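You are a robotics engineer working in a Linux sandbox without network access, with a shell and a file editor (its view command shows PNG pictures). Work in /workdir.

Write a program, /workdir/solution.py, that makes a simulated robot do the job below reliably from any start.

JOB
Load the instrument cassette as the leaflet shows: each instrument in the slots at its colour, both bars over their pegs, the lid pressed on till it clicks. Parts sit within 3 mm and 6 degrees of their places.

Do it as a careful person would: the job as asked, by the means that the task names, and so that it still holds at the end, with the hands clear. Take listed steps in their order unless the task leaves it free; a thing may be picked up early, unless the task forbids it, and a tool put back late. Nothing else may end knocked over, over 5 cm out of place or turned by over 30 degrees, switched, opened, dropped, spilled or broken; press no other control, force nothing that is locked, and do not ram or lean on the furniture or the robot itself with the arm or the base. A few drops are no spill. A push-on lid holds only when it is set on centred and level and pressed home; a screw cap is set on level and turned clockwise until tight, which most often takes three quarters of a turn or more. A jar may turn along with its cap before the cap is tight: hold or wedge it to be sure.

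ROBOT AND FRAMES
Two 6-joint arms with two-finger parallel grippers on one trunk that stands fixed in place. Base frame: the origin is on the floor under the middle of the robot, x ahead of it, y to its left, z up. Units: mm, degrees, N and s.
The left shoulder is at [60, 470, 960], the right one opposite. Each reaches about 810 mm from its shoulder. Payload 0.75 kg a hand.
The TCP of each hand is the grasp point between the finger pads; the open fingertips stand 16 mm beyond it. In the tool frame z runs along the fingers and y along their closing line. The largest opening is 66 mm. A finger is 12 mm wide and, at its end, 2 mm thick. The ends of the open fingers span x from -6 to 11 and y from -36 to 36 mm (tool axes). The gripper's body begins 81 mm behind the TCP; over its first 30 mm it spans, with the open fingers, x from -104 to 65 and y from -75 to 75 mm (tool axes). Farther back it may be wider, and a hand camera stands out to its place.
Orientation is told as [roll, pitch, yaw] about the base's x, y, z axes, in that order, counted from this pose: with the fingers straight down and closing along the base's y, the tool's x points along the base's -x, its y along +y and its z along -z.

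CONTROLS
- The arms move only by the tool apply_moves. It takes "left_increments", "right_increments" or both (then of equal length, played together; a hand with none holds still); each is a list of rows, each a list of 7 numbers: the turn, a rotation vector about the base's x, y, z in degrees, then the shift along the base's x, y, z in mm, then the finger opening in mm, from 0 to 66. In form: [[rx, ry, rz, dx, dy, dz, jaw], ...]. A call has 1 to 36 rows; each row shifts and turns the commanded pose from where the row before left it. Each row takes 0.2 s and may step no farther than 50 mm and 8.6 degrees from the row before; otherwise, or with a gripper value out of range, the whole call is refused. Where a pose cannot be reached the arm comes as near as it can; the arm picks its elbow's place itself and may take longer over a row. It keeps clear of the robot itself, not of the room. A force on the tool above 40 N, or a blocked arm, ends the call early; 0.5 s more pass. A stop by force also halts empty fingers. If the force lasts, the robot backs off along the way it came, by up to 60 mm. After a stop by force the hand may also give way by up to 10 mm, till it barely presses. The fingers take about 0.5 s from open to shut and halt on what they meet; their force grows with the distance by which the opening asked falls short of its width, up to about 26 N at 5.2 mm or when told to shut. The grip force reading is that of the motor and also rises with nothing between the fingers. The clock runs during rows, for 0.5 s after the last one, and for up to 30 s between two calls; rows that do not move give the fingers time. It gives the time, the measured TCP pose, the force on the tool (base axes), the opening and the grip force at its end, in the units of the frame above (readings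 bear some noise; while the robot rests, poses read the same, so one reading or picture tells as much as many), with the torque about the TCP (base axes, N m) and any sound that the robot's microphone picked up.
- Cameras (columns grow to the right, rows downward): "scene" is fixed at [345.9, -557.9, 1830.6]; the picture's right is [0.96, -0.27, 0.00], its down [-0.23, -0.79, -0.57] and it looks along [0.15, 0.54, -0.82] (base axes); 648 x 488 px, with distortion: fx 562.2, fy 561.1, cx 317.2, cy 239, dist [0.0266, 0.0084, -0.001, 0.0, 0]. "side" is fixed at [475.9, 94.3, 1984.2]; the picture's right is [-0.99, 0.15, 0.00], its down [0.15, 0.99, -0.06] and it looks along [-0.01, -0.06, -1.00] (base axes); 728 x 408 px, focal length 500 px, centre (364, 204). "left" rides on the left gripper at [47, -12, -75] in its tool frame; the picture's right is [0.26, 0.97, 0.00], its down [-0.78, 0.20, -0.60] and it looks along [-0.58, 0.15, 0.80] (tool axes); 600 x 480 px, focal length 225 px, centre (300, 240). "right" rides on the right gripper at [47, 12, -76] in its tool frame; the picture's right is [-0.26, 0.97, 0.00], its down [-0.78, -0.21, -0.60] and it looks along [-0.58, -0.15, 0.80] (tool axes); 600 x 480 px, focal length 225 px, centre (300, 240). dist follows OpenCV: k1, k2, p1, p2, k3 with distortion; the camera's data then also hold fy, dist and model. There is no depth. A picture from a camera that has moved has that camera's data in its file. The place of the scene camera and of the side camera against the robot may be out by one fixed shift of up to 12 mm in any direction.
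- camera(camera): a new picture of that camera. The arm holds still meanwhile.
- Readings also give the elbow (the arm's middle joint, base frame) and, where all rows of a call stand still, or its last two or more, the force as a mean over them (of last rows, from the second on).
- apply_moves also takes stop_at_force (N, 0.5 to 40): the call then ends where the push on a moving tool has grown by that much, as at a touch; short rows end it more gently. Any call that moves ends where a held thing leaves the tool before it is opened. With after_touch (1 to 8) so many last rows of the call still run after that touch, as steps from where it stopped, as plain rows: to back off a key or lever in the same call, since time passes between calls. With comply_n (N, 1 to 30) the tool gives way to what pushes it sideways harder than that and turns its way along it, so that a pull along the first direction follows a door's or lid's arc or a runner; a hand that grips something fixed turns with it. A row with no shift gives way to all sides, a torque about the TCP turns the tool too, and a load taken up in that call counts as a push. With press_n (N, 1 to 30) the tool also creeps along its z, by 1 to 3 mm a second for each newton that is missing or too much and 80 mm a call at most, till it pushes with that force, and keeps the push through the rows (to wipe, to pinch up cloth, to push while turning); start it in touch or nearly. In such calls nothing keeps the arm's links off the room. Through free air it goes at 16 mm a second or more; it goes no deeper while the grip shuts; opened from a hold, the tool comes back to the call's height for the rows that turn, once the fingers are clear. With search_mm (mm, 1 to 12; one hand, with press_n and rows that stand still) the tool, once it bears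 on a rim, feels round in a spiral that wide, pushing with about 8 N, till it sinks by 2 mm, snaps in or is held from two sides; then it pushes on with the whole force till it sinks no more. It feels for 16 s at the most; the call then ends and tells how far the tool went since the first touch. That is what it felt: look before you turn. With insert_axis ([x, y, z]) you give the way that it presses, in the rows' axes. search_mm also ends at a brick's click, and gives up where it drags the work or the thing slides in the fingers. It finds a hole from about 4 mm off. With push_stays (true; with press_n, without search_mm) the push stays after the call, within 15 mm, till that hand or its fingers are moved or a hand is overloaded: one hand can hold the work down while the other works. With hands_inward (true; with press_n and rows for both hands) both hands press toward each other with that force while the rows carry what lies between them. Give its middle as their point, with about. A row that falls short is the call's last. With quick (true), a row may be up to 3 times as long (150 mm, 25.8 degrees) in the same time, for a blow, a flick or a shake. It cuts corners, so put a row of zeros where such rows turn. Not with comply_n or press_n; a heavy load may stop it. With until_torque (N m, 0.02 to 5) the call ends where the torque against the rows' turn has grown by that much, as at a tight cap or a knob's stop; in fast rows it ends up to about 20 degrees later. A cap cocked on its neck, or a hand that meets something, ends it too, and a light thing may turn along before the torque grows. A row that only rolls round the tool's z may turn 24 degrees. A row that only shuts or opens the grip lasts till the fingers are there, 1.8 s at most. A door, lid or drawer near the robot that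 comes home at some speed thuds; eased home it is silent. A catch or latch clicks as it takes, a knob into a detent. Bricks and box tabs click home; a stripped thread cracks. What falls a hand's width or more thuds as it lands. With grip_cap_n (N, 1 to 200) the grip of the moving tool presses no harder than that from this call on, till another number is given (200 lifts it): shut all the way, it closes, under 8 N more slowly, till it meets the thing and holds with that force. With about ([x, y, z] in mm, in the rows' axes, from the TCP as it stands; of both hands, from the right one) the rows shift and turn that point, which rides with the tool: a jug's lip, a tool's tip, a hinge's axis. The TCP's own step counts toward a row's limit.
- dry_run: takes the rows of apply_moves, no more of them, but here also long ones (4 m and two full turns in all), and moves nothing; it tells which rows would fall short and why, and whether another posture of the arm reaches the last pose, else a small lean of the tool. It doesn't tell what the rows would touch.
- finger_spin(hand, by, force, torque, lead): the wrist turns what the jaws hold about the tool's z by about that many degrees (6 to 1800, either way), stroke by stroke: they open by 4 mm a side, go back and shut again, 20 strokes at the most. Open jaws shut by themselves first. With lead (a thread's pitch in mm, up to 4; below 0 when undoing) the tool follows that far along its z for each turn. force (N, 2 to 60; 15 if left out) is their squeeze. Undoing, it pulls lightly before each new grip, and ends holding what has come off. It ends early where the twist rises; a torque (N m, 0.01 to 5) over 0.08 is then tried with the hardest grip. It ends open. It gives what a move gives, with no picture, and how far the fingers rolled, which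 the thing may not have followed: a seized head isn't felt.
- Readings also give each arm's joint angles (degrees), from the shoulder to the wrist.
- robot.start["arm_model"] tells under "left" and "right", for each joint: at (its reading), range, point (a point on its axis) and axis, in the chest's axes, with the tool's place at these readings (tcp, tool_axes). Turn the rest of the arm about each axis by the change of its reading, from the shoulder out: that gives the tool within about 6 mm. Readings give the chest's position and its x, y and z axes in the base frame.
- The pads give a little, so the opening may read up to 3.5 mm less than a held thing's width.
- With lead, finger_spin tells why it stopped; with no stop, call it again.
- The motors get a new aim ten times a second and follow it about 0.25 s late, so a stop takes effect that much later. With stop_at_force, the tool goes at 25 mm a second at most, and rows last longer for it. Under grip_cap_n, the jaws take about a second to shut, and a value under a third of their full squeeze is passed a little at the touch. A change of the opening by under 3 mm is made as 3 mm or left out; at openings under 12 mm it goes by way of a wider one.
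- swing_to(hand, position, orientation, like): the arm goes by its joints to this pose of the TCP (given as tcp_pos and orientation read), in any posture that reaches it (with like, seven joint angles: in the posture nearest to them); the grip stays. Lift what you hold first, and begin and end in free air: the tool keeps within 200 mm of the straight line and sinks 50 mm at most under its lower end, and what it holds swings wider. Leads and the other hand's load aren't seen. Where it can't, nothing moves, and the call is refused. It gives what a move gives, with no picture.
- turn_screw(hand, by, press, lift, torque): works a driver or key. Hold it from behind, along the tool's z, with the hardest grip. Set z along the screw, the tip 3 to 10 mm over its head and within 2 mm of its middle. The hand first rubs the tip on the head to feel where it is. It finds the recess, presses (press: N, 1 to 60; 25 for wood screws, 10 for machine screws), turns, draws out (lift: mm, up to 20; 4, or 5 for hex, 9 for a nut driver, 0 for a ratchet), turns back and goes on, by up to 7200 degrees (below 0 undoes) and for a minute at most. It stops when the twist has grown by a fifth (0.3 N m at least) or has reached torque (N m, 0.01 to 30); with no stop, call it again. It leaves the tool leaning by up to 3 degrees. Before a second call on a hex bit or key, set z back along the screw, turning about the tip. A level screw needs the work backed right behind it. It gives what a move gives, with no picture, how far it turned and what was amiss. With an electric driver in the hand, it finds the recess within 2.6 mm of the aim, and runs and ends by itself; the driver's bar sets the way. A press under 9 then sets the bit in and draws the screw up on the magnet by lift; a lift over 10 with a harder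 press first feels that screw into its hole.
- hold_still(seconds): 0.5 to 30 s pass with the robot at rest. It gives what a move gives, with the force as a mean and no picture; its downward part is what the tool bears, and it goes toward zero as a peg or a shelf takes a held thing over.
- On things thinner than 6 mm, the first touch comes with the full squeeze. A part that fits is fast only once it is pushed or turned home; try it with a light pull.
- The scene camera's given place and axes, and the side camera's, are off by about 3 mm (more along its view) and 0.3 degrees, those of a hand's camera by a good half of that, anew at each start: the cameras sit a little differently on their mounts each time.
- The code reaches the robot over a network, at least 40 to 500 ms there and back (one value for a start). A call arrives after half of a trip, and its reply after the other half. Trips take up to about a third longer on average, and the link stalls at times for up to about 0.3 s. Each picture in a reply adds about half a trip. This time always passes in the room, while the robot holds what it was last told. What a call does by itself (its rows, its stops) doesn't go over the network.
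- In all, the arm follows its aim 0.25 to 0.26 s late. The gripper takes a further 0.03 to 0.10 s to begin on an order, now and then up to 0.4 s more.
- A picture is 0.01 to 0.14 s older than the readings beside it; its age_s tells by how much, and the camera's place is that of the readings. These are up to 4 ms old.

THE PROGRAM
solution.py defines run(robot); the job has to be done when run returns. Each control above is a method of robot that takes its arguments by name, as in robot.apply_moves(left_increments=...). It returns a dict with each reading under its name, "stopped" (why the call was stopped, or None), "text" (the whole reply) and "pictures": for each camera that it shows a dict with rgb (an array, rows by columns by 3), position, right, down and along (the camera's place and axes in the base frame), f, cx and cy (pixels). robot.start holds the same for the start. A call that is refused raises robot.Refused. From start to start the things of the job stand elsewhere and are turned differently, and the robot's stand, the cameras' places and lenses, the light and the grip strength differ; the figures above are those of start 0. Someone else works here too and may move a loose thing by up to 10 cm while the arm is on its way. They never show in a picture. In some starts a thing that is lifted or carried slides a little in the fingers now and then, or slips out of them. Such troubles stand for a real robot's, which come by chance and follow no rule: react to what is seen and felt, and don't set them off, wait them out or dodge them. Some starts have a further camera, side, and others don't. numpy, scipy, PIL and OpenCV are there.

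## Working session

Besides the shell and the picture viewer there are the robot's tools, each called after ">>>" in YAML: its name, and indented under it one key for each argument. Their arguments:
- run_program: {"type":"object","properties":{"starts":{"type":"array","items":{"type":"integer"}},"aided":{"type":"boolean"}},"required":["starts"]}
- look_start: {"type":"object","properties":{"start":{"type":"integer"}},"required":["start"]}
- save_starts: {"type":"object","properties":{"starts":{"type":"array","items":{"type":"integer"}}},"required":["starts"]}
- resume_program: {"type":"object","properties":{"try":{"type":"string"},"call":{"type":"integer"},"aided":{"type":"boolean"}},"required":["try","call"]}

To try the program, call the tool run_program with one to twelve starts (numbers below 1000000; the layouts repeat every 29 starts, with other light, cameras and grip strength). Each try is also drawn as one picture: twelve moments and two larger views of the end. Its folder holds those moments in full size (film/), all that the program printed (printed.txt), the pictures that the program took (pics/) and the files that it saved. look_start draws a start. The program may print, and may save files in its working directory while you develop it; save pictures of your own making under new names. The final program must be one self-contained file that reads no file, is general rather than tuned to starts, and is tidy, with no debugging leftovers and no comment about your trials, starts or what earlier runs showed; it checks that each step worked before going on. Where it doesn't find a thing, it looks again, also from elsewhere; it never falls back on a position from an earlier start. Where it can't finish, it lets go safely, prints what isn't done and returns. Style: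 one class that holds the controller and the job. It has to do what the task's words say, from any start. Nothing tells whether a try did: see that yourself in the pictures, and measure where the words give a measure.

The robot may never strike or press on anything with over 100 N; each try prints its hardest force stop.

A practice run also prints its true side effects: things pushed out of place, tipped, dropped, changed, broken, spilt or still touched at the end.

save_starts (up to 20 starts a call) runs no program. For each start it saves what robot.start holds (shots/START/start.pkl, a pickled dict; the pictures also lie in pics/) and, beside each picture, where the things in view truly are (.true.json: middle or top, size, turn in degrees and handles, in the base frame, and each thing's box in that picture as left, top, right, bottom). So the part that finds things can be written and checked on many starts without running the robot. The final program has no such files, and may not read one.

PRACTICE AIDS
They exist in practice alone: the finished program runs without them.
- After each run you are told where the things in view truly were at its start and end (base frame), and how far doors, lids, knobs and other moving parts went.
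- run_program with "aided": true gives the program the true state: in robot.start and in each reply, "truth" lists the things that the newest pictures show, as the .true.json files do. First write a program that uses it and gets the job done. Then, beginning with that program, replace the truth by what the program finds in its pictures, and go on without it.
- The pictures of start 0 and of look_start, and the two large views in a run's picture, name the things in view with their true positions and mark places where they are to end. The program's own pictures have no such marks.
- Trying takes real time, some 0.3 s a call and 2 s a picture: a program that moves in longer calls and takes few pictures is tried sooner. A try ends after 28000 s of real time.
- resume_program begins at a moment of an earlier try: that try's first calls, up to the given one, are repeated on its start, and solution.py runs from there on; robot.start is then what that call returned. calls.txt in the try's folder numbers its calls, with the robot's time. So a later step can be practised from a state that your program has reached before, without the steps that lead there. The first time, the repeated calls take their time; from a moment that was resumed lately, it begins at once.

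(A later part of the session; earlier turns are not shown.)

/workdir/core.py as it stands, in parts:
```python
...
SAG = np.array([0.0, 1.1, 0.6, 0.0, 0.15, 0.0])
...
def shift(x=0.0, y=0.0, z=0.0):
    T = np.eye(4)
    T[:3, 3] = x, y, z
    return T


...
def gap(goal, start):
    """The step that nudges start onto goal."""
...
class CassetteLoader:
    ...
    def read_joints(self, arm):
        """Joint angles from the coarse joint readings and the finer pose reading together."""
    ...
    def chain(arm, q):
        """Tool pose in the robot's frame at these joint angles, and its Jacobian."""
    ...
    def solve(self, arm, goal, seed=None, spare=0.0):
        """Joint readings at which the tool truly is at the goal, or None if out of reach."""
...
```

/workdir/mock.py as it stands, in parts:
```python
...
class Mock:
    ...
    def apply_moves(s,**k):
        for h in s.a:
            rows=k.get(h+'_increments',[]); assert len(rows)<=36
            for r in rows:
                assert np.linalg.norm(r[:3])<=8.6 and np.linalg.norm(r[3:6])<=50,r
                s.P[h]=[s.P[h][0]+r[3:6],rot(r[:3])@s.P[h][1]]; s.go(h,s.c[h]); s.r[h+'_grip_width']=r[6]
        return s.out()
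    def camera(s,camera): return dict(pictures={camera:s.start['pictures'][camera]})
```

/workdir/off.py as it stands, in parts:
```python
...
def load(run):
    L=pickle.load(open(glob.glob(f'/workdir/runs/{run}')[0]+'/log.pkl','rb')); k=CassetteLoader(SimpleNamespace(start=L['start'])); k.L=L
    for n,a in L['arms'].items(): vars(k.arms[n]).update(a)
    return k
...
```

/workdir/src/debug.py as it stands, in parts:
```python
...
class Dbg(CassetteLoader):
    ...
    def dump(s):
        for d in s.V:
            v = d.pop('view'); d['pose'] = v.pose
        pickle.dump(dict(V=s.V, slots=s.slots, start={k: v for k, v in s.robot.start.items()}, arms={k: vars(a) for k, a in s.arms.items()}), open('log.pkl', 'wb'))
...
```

```bash
cd /workdir && cat > solution.py <<'EOF'
import numpy as np
def show(tag, r):
    extra = [l for l in r['text'].split('\n') if l and not l.startswith(('left', 'right', 'chest'))]
    print(tag, r['right_tcp_pos'], r['right_orientation'], 'F', r['right_wrist_force'], 'w', r['right_grip_width'], r['stopped'], extra, [k for k in r if not k.startswith(('left','right'))])
def run(robot):
    show('start', robot.start)
    for i in range(12):
        r = robot.apply_moves(right_increments=[[0,0,0,0,0,-1.5,0]]*2+[[0,0,0,0,0,0,0]]*2)
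        show('down%d' % (3*i+3), r)
        if r['stopped'] or 'click' in r['text']: break
    robot.camera(camera='right')
    r = robot.apply_moves(right_increments=[[0,0,0,0,0,3*(i+1)/4,0]]*4+[[0,0,0,0,0,0,0]]*2); show('up', r)
    robot.camera(camera='right')
    r = robot.apply_moves(right_increments=[[0,0,0,0,0,0,30]]*4+[[0,0,0,0,0,10,30]]*4+[[0,0,0,0,0,0,30]]*2); show('off', r)
    robot.camera(camera='right')
EOF
```

```text
(no output)
```

>>> resume_program:
  try: "014_start2"
  call: 376
  aided: true

```text
start 2: the program ran to its end; ended at 649 s after 17 calls; force stops 0; side effects: none; picture: runs/015_start2/film.png
truly, at the start (base frame, mm): blue mirror middle [445.0, 231.0, 925.0], turned -93.0 degrees; red explorer middle [435.0, 324.0, 925.0], turned -93.0 degrees; green scaler middle [428.0, 169.0, 925.0], turned -93.0 degrees; yellow excavator middle [433.0, 293.0, 925.0], turned -93.0 degrees; purple plugger middle [429.0, 200.0, 925.0], turned -93.0 degrees; orange burnisher middle [432.0, 262.0, 925.0], turned -93.0 degrees; retaining bar middle [576.0, 229.0, 921.0], turned -93.0 degrees; retaining bar middle [566.0, 29.0, 921.0], turned -93.0 degrees; cassette lid middle [431.0, -179.0, 922.0], turned -93.0 degrees; instrument cassette middle [422.0, 43.0, 927.0], turned -93.0 degrees; instrument board middle [461.0, 29.0, 914.0], turned -93.0 degrees
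truly, at the end (base frame, mm): blue mirror middle [439.0, 106.0, 926.0], turned -93.0 degrees; red explorer middle [424.0, 81.0, 926.0], turned -93.0 degrees; green scaler middle [423.0, 56.0, 926.0], turned -93.0 degrees; yellow excavator middle [421.0, 31.0, 926.0], turned -93.0 degrees; purple plugger middle [420.0, 6.0, 926.0], turned -93.0 degrees; orange burnisher middle [418.0, -19.0, 926.0], turned -93.0 degrees; retaining bar middle [456.0, 42.0, 936.0], turned -93.0 degrees; retaining bar middle [388.0, 45.0, 936.0], turned -93.0 degrees; cassette lid middle [422.0, 43.0, 954.0], turned -93.0 degrees; instrument cassette middle [422.0, 43.0, 927.0], turned -93.0 degrees; instrument board middle [461.0, 29.0, 914.0], turned -93.0 degrees; leaflet middle [766.0, -20.0, 1033.0], turned -106.0 degrees; rumpled scrub top middle [701.0, 500.0, 944.0], its own corners (two of the hem, then the upper outer ends) [[705.0, 406.0, 903.0], [682.0, 512.0, 902.0], [826.0, 414.0, 912.0], [638.0, 434.0, 901.0]], the middle of its top edge [738.0, 609.0, 905.0], 12% lying open
 [0.0, 27.5, -94.0] F [-3.3, -3.6, 1.7] w 15.4 None ['time_s: 628.9'] ['stopped', 'text', 'time_s', 'chest position', 'chest axes', 'truth', 'pictures']
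down6 [420.6, 37.5, 965.0] [0.1, 27.5, -94.1] F [-1.2, -3.0, 5.6] w 15.4 None ['time_s: 630.3'] ['stopped', 'text', 'time_s', 'chest position', 'chest axes', 'truth', 'pictures']
down9 [420.6, 37.5, 964.9] [0.1, 27.6, -94.1] F [-2.2, -5.8, 8.0] w 15.4 None ['time_s: 631.7'] ['stopped', 'text', 'time_s', 'chest position', 'chest axes', 'truth', 'pictures']
down12 [420.7, 37.6, 964.7] [0.1, 27.8, -94.1] F [-3.8, -6.4, 9.4] w 15.4 None ['time_s: 633.0'] ['stopped', 'text', 'time_s', 'chest position', 'chest axes', 'truth', 'pictures']
down15 [420.6, 37.6, 964.7] [0.2, 28.1, -94.2] F [-3.6, -5.5, 11.8] w 15.4 None ['time_s: 634.4'] ['stopped', 'text', 'time_s', 'chest position', 'chest axes', 'truth', 'pictures']
down18 [420.6, 37.7, 964.6] [0.4, 28.4, -94.2] F [-3.5, -6.0, 13.6] w 15.4 None ['time_s: 635.9'] ['stopped', 'text', 'time_s', 'chest position', 'chest axes', 'truth', 'pictures']
down21 [420.6, 37.7, 964.5] [0.4, 28.7, -94.2] F [-3.7, -6.6, 14.7] w 15.4 None ['time_s: 637.2'] ['stopped', 'text', 'time_s', 'chest position', 'chest axes', 'truth', 'pictures']
down24 [420.7, 37.8, 964.2] [0.5, 28.8, -94.1] F [-4.4, -7.3, 15.4] w 15.4 None ['time_s: 638.6'] ['stopped', 'text', 'time_s', 'chest position', 'chest axes', 'truth', 'pictures']
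down27 [420.7, 37.9, 964.1] [0.6, 29.1, -94.1] F [-5.7, -10.3, 16.6] w 15.4 None ['time_s: 640.0'] ['stopped', 'text', 'time_s', 'chest position', 'chest axes', 'truth', 'pictures']
down30 [420.7, 38.0, 964.0] [0.8, 29.5, -94.0] F [-6.2, -9.9, 18.0] w 15.4 None ['time_s: 641.4'] ['stopped', 'text', 'time_s', 'chest position', 'chest axes', 'truth', 'pictures']
down33 [420.8, 38.1, 963.9] [0.8, 29.6, -94.0] F [-7.0, -10.9, 20.0] w 15.4 None ['time_s: 642.8'] ['stopped', 'text', 'time_s', 'chest position', 'chest axes', 'truth', 'pictures']
down36 [421.0, 38.4, 963.6] [0.9, 29.8, -93.9] F [-7.4, -13.1, 21.6] w 15.4 None ['time_s: 644.2'] ['stopped', 'text', 'time_s', 'chest position', 'chest axes', 'truth', 'pictures']
up [420.4, 37.8, 964.8] [-0.1, 27.8, -94.4] F [-3.3, -1.4, -0.6] w 15.4 None ['time_s: 646.1'] ['stopped', 'text', 'time_s', 'chest position', 'chest axes', 'truth', 'pictures']
off [420.7, 37.6, 1002.3] [-0.1, 27.5, -94.4] F [-4.6, -4.7, -1.2] w 29.4 None ['time_s: 649.1'] ['stopped', 'text', 'time_s', 'chest position', 'chest axes', 'truth', 'pictures']
```

```bash
cd /workdir && ls runs/015_start2/pics | tail -8; python3 -c "
import cv2,glob,numpy as np
f=sorted(glob.glob('runs/015_start2/pics/*.png'))[-3:]
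cv2.imwrite('v/a.png',np.hstack([cv2.imread(x) for x in f]))"
```

```text
435_right.json
435_right.png
437_right.json
437_right.png
439_right.json
439_right.png
```

View /workdir/v/a.png

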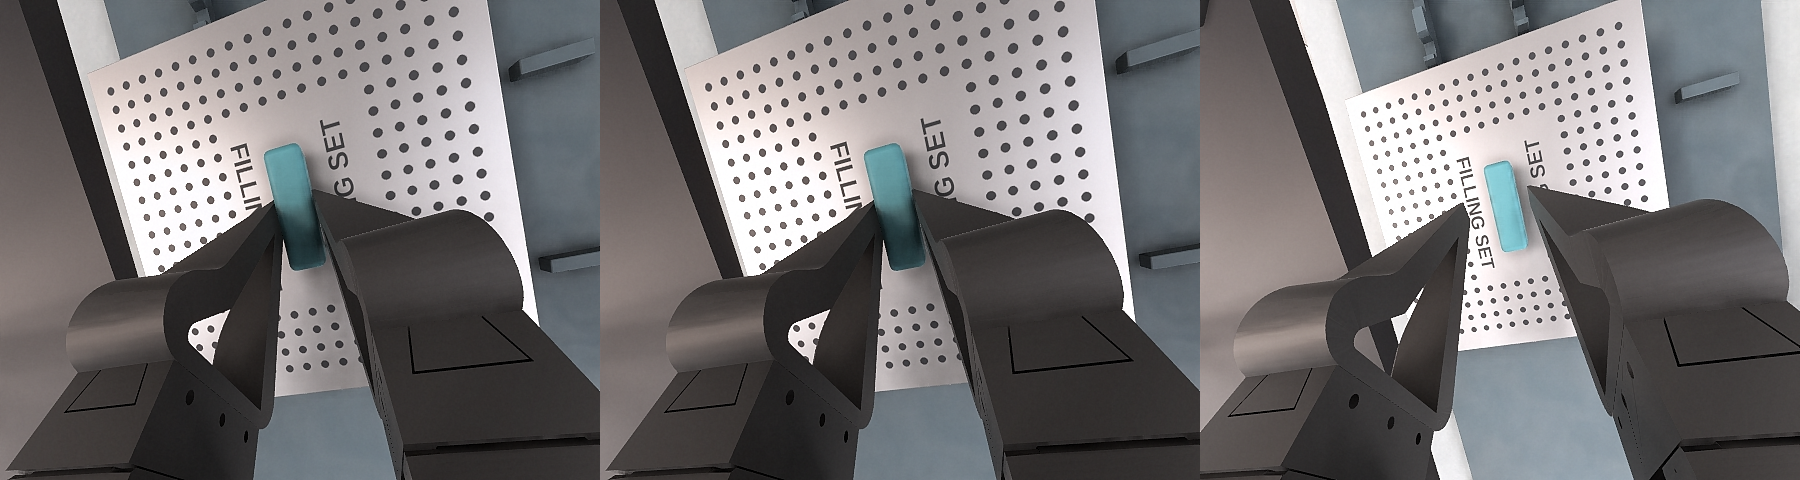

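```bash
cd /workdir && cat > solution.py <<'EOF'
import numpy as np
def show(tag, r):
    extra = [l for l in r['text'].split('\n') if l and not l.startswith(('left', 'right', 'chest'))]
    print(tag, r['right_tcp_pos'], r['right_orientation'], 'F', r['right_wrist_force'], r['right_joint angles'], r['stopped'], extra, [k for k in r if not k.startswith(('left','right','chest')) and k not in ('stopped', 'text', 'time_s','truth','pictures')])
def run(robot):
    show('start', robot.start)
    for f in (12, 22, 30, 30):
        r = robot.apply_moves(right_increments=[[0,0,0,0,0,0,0]]*15, press_n=f, insert_axis=[0,0,-1])
        show('press%d' % f, r)
        if r['stopped'] or 'click' in r['text']: break
    r = robot.apply_moves(right_increments=[[0,0,0,0,0,0,0]]*4); show('rest', r)
    r = robot.apply_moves(right_increments=[[0,0,0,0,0,0,30]]*4+[[0,0,0,0,0,10,30]]*4+[[0,0,0,0,0,0,30]]*2); show('off', r)
    robot.camera(camera='right')
EOF
```

```text
(no output)
```

>>> resume_program:
  try: "014_start2"
  call: 376
  aided: true

```text
start 2: the program ran to its end; ended at 646 s after 7 calls; force stops 0; side effects: cassette lid is still touched; picture: runs/016_start2/film.png
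truly, at the start (base frame, mm): blue mirror middle [445.0, 231.0, 925.0], turned -93.0 degrees; red explorer middle [435.0, 324.0, 925.0], turned -93.0 degrees; green scaler middle [428.0, 169.0, 925.0], turned -93.0 degrees; yellow excavator middle [433.0, 293.0, 925.0], turned -93.0 degrees; purple plugger middle [429.0, 200.0, 925.0], turned -93.0 degrees; orange burnisher middle [432.0, 262.0, 925.0], turned -93.0 degrees; retaining bar middle [576.0, 229.0, 921.0], turned -93.0 degrees; retaining bar middle [566.0, 29.0, 921.0], turned -93.0 degrees; cassette lid middle [431.0, -179.0, 922.0], turned -93.0 degrees; instrument cassette middle [422.0, 43.0, 927.0], turned -93.0 degrees; instrument board middle [461.0, 29.0, 914.0], turned -93.0 degrees
truly, at the end (base frame, mm): cassette lid middle [422.0, 44.0, 953.0], turned -93.0 degrees; instrument cassette middle [422.0, 44.0, 927.0], turned -93.0 degrees; instrument board middle [462.0, 29.0, 914.0], turned -93.0 degrees; leaflet middle [766.0, -20.0, 1033.0], turned -106.0 degrees; rumpled scrub top middle [701.0, 500.0, 944.0], its own corners (two of the hem, then the upper outer ends) [[705.0, 406.0, 903.0], [682.0, 512.0, 902.0], [826.0, 414.0, 912.0], [638.0, 434.0, 901.0]], the middle of its top edge [738.0, 609.0, 905.0], 12% lying open
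start [420.0, 37.3, 966.1] [0.0, 27.5, -94.0] F [-5.3, -5.6, -0.2] [49.6, 42.2, 0.0, 47.7, 17.2, 68.3, 140.2] None ['time_s: 627.5'] ['arm_model']
press12 [420.4, 37.6, 964.7] [0.2, 27.9, -94.2] F [-2.6, -5.0, 10.3] [49.6, 41.8, 0.0, 48.8, 17.4, 67.1, 140.1] None ['time_s: 631.1'] []
press22 [420.6, 37.8, 964.0] [0.7, 29.5, -93.9] F [-7.3, -11.6, 19.9] [49.4, 40.4, 0.0, 51.8, 18.4, 64.0, 138.8] None ['time_s: 634.7'] []
press30 [420.0, 40.1, 959.6] [1.5, 31.0, -93.5] F [-9.5, -16.3, 29.3] [49.4, 39.7, 0.0, 54.6, 19.4, 60.7, 137.6] None ['time_s: 638.3', 'heard: snap'] ['heard']
press30 [420.1, 40.4, 959.6] [1.5, 31.1, -93.5] F [-10.2, -14.7, 27.9] [49.4, 39.7, 0.0, 54.6, 19.4, 60.6, 137.6] None ['time_s: 641.9'] []
rest [420.1, 40.4, 959.7] [1.5, 31.1, -93.5] F [-9.5, -14.5, 26.9] [49.5, 39.7, 0.0, 54.6, 19.4, 60.6, 137.6] None ['time_s: 643.2'] []
off [425.0, 37.1, 960.5] [0.6, 28.6, -94.4] F [-2.3, -2.8, 3.1] [49.2, 41.7, 0.0, 49.9, 17.6, 65.3, 139.6] None ['time_s: 646.0'] []
```

```bash
cd /workdir && cat > solution.py <<'EOF'
import numpy as np, pickle
def run(robot):
    L=[]
    def go(step, jaw=0):
        r = robot.apply_moves(right_increments=[[0,0,0,*(np.array(step)/3).tolist(),jaw]]*3+[[0,0,0,0,0,0,jaw]]*3)
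        L.append((step,{k:v for k,v in r.items() if k not in('pictures','truth')}))
    go((0,0,0))
    for i in range(4): go((0,0,-7))
    for i in range(3): go((-2,-2,0))
    for i in range(3): go((2,-2,0))
    for i in range(3): go((0,4,0))
    for i in range(4): go((0,0,7))
    pickle.dump(L,open('push.pkl','wb'))
EOF
```

```text
(no output)
```

>>> resume_program:
  try: "014_start2"
  call: 376
  aided: true

```text
start 2: the program ran to its end; ended at 660 s after 18 calls; force stops 0; side effects: cassette lid is still touched; picture: runs/017_start2/film.png
truly, at the start (base frame, mm): blue mirror middle [445.0, 231.0, 925.0], turned -93.0 degrees; red explorer middle [435.0, 324.0, 925.0], turned -93.0 degrees; green scaler middle [428.0, 169.0, 925.0], turned -93.0 degrees; yellow excavator middle [433.0, 293.0, 925.0], turned -93.0 degrees; purple plugger middle [429.0, 200.0, 925.0], turned -93.0 degrees; orange burnisher middle [432.0, 262.0, 925.0], turned -93.0 degrees; retaining bar middle [576.0, 229.0, 921.0], turned -93.0 degrees; retaining bar middle [566.0, 29.0, 921.0], turned -93.0 degrees; cassette lid middle [431.0, -179.0, 922.0], turned -93.0 degrees; instrument cassette middle [422.0, 43.0, 927.0], turned -93.0 degrees; instrument board middle [461.0, 29.0, 914.0], turned -93.0 degrees
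truly, at the end (base frame, mm): cassette lid middle [422.0, 43.0, 955.0], turned -93.0 degrees; instrument cassette middle [422.0, 43.0, 927.0], turned -93.0 degrees; instrument board middle [461.0, 29.0, 914.0], turned -93.0 degrees; leaflet middle [766.0, -20.0, 1033.0], turned -106.0 degrees; rumpled scrub top middle [701.0, 500.0, 944.0], its own corners (two of the hem, then the upper outer ends) [[705.0, 406.0, 903.0], [682.0, 512.0, 902.0], [826.0, 414.0, 912.0], [638.0, 434.0, 901.0]], the middle of its top edge [738.0, 609.0, 905.0], 12% lying open
```

```bash
cd /workdir && cat > k1.py <<'EOF'
from off import *
k=load('014_start2'); L=pickle.load(open('runs/017_start2/push.pkl','rb')); a=k.right
aim=None; rows=[]
for step,r in L:
    k.reply=r; k.read_joints(a); T,J=k.chain(a,a.q)
    if aim is None: aim=a.q.copy(); C=T.copy()
    C=shift(*step)@C
    for _ in range(10):
        Ta,Ja=k.chain(a,aim); aim=aim+np.linalg.solve(Ja,gap(C,Ta))
    W=np.append(r['right_wrist_force'],np.radians(1000*np.array(r['right_moment'])))
    tau=J.T@W
    rows.append((a.q-aim,tau)); print(step,r['right_tcp_pos'],r['right_wrist_force'],r['right_moment'],a.q-aim,tau,r.get('heard'))
D=np.array([r[0] for r in rows]);Tq=np.array([r[1] for r in rows])
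for i in range(6):
    p=np.polyfit(D[:,i],Tq[:,i],1); print(i,p,'Nm/rad',p[0]*57.3**2/1000,np.std(np.polyval(p,D[:,i])-Tq[:,i]))
EOF
python3 k1.py
```

```text
(0, 0, 0) [420.1, 37.3, 966.1] [-5.0, -4.6, -0.7] [0.16, -0.21, 0.05] [0. 0. 0. 0. 0. 0.] [16.25  2.37 20.83  0.92 18.97 -2.36] None
(0, 0, -7) [420.6, 37.5, 964.9] [-1.2, -3.4, 8.0] [-0.09, -0.2, 0.13] [ 0.    0.01 -1.11 -0.21  0.97  0.45] [ -8.49 -87.94 -42.93  -0.06   0.1   -3.67] None
(0, 0, -7) [420.6, 37.5, 964.7] [-1.8, -6.1, 11.6] [-0.22, -0.05, 0.13] [-0.04 -0.56 -1.24 -0.11  1.15  0.66] [ -20.17 -123.66  -55.55   -0.06    5.93   -2.55] None
(0, 0, -7) [420.6, 37.6, 964.5] [-5.3, -8.5, 15.3] [-0.21, 0.01, 0.17] [-0.11 -1.13 -1.33  0.13  1.27  0.69] [  -3.56 -163.48  -66.5     7.82   15.16   -2.66] None
(0, 0, -7) [420.4, 37.8, 964.2] [-6.3, -10.1, 17.9] [-0.13, 0.07, 0.22] [-0.11 -1.86 -1.09  0.25  1.12  0.69] [  -3.84 -192.09  -78.13   11.11   16.91   -2.85] None
(-2, -2, 0) [420.2, 37.8, 964.1] [-3.4, -5.4, 16.5] [-0.1, 0.05, 0.19] [-0.13 -1.62 -1.34  0.37  0.56  0.61] [  -0.49 -177.12  -87.29   12.5     0.41   -2.53] None
(-2, -2, 0) [420.0, 37.5, 964.1] [0.5, -0.5, 14.3] [-0.03, 0.0, 0.09] [-0.16 -1.54 -1.31  0.56 -0.22  0.58] [  -6.   -154.29  -95.07   11.51  -18.86   -1.39] None
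(-2, -2, 0) [419.5, 36.8, 964.2] [3.0, 3.1, 13.4] [0.09, -0.01, -0.03] [-0.18 -1.31 -1.66  0.54 -0.43  0.68] [  -7.62 -145.75 -105.57   13.49  -33.62    0.45] None
(2, -2, 0) [419.3, 36.7, 964.1] [2.7, 3.4, 13.1] [0.0, -0.04, -0.05] [ 0.1  -1.28 -1.68  0.54 -0.51  0.83] [  -3.44 -141.62 -102.82   13.12  -32.39    0.39] None
(2, -2, 0) [419.1, 36.6, 964.1] [2.7, 5.1, 13.5] [0.04, 0.05, 0.03] [ 0.37 -1.38 -1.45  0.58 -0.84  0.85] [   8.61 -145.3  -109.47   18.44  -35.47    0.03] None
(2, -2, 0) [419.1, 36.6, 964.1] [3.4, 6.8, 13.3] [-0.01, 0.03, -0.01] [ 0.65 -1.39 -1.39  0.58 -1.02  0.99] [  12.38 -142.57 -113.63   19.31  -40.21    0.4 ] None
(0, 4, 0) [419.2, 36.6, 964.0] [-2.1, -2.0, 11.7] [0.29, -0.1, -0.02] [ 0.34 -1.94 -0.44  0.82 -1.04  0.44] [   5.69 -131.47  -73.65   14.31  -11.51   -0.29] None
(0, 4, 0) [420.1, 37.5, 963.8] [-5.6, -5.7, 13.9] [0.31, -0.03, 0.14] [ 0.06 -2.04 -0.35  0.82 -0.5   0.01] [  16.24 -155.31  -70.9    17.97    3.42   -2.08] None
(0, 4, 0) [420.3, 37.7, 963.8] [-8.4, -10.7, 14.2] [0.24, -0.03, 0.18] [-0.21 -2.45  0.3   0.85 -0.25 -0.18] [  10.31 -158.06  -53.54   13.92   21.7    -2.76] None
(0, 0, 7) [420.3, 37.8, 963.9] [-5.6, -8.6, 10.3] [0.25, -0.08, 0.17] [-0.16 -1.85  0.37  0.69 -0.43 -0.22] [  -1.48 -116.39  -39.58    7.45   15.24   -3.06] None
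(0, 0, 7) [420.4, 37.8, 964.0] [-5.6, -6.3, 7.1] [0.25, -0.16, 0.1] [-0.11 -1.14  0.2   0.47 -0.33 -0.14] [ 11.76 -82.57 -25.08   7.88  13.61  -2.68] None
(0, 0, 7) [420.3, 37.6, 964.2] [-4.4, -3.2, 2.0] [0.26, -0.2, 0.09] [-0.06 -0.68  0.5   0.29 -0.57 -0.14] [ 20.43 -27.74  -2.15   5.98  10.05  -2.85] None
(0, 0, 7) [420.6, 37.2, 964.9] [-5.5, -3.7, -0.8] [0.24, -0.13, 0.07] [-0.06 -0.07  0.4   0.1  -0.42 -0.05] [26.63  3.46 20.39  5.7  18.25 -1.98] None
0 [12.37  3.94] Nm/rad 40.62790131488867 11.404101987141653
1 [ 61.83 -42.44] Nm/rad 202.99118107582868 36.36986427521915
2 [ 42.52 -30.21] Nm/rad 139.61874502056418 23.985334795773518
3 [15.55  3.78] Nm/rad 51.06899420861071 3.2951074886880836
4 [13.24 -0.7 ] Nm/rad 43.464145343243516 18.287546335488923
5 [ 1.92 -2.52] Nm/rad 6.292920934963493 1.0790414959291037
```

```bash
cd /workdir && cat > k2.py <<'EOF'
from off import *
k=load('014_start2'); L=pickle.load(open('runs/017_start2/push.pkl','rb')); a=k.right
Q=[];TAU=[];S=[]
for step,r in L:
    k.reply=r; k.read_joints(a); T,J=k.chain(a,a.q)
    Q.append(a.q); TAU.append(J.T@np.append(r['right_wrist_force'],np.radians(1000*np.array(r['right_moment'])))); S.append(step)
Q=np.array(Q);TAU=np.array(TAU);S=np.cumsum(S,0)
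def D(x):
    aim=Q[0]-x[:6]; C0=k.chain(a,aim)[0]; out=[]
    for s,q in zip(S,Q):
        C=shift(*s)@C0
        for _ in range(6):
            Ta,Ja=k.chain(a,aim); aim=aim+np.linalg.solve(Ja,gap(C,Ta))
        out.append(q-aim)
    return np.array(out)
def res(x):
    d=D(x); return np.concatenate([(np.polyval(np.polyfit(d[:,i],TAU[:,i],1),d[:,i])-TAU[:,i]) for i in range(6)]+[(x-SAG)*1])
f=least_squares(res,SAG.copy()); d=D(f.x); print(f.x)
for i in range(6):
    p=np.polyfit(d[:,i],TAU[:,i],1); print(i,p,'Nm/rad',p[0]*57.3**2/1000,np.std(np.polyval(p,d[:,i])-TAU[:,i]))
for u,v,q in zip(d,TAU,Q): print(u,v,q)
EOF
python3 k2.py
```

```text
[ -9.95   3.55  -2.43 -26.1  -11.67  -0.01]
0 [ 19.36 197.56] Nm/rad 63.58008033900934 11.148861420958049
1 [  65.83 -278.94] Nm/rad 216.14640444196692 37.35804207867118
2 [44.15 86.84] Nm/rad 144.9448071907115 20.11929099887451
3 [ 15.41 406.32] Nm/rad 50.609629461337555 3.0685355424287653
4 [ 13.71 172.47] Nm/rad 45.00515737913178 14.522847364795464
5 [ 0.8  -3.36] Nm/rad 2.6173605019749835 0.985433320452058
[ -9.95   3.55  -2.43 -26.1  -11.67  -0.01] [16.25  2.37 20.83  0.92 18.97 -2.36] [ 49.58  42.17  47.69  17.18  68.3  140.27]
[ -9.95   3.59  -3.62 -26.32 -10.98   0.96] [ -8.49 -87.94 -42.93  -0.06   0.1   -3.67] [ 49.59  42.2   47.88  17.13  68.01 140.3 ]
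[ -9.99   3.07  -3.82 -26.23 -11.07   1.68] [ -20.17 -123.66  -55.55   -0.06    5.93   -2.55] [ 49.54  41.7   48.96  17.41  66.96 140.09]
[-10.05   2.54  -3.99 -26.02 -11.21   2.2 ] [  -3.56 -163.48  -66.5     7.82   15.16   -2.66] [ 49.48  41.24  50.01  17.81  65.9  139.7 ]
[-10.06   1.85  -3.83 -25.92 -11.61   2.68] [  -3.84 -192.09  -78.13   11.11   16.91   -2.85] [ 49.48  40.66  51.31  18.12  64.59 139.29]
[-10.13   2.03  -3.94 -25.8  -12.34   2.75] [  -0.49 -177.12  -87.29   12.5     0.41   -2.53] [ 49.48  40.11  52.5   18.33  63.4  139.01]
[-10.22   2.06  -3.78 -25.61 -13.27   2.87] [  -6.   -154.29  -95.07   11.51  -18.86   -1.39] [ 49.47  39.43  53.92  18.61  62.02 138.79]
[-10.29   2.24  -4.01 -25.63 -13.63   3.11] [  -7.62 -145.75 -105.57   13.49  -33.62    0.45] [ 49.48  38.91  54.92  18.68  61.23 138.7 ]
[-10.01   2.39  -4.24 -25.56 -13.77   3.24] [  -3.44 -141.62 -102.82   13.12  -32.39    0.39] [ 49.46  38.88  55.    18.8   61.2  138.52]
[ -9.74   2.4   -4.22 -25.44 -14.15   3.24] [   8.61 -145.3  -109.47   18.44  -35.47    0.03] [ 49.43  38.72  55.34  18.97  60.93 138.2 ]
[ -9.46   2.52  -4.37 -25.37 -14.4    3.36] [  12.38 -142.57 -113.63   19.31  -40.21    0.4 ] [ 49.4   38.67  55.48  19.09  60.81 138.01]
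[ -9.72   1.9   -3.34 -25.21 -14.21   2.7 ] [   5.69 -131.47  -73.65   14.31  -11.51   -0.29] [ 49.37  38.91  55.    19.12  61.3  137.98]
[ -9.95   1.73  -3.16 -25.28 -13.46   2.15] [  16.24 -155.31  -70.9    17.97    3.42   -2.08] [ 49.37  39.63  53.6   18.9   62.39 138.08]
[-10.16   1.26  -2.44 -25.32 -12.98   1.82] [  10.31 -158.06  -53.54   13.92   21.7    -2.76] [ 49.37  40.07  52.7   18.72  63.22 138.43]
[-10.11   1.81  -2.29 -25.46 -12.91   1.3 ] [  -1.48 -116.39  -39.58    7.45   15.24   -3.06] [ 49.42  40.51  51.71  18.37  64.2  138.8 ]
[-10.06   2.48  -2.38 -25.65 -12.55   0.88] [ 11.76 -82.57 -25.08   7.88  13.61  -2.68] [ 49.47  41.11  50.41  17.98  65.49 139.3 ]
[-10.01   2.9   -2.01 -25.82 -12.52   0.37] [ 20.43 -27.74  -2.15   5.98  10.05  -2.85] [ 49.52  41.51  49.48  17.63  66.46 139.71]
[-10.01   3.47  -2.04 -25.99 -12.09  -0.06] [26.63  3.46 20.39  5.7  18.25 -1.98] [ 49.52  42.1   48.09  17.29  67.88 140.22]
```

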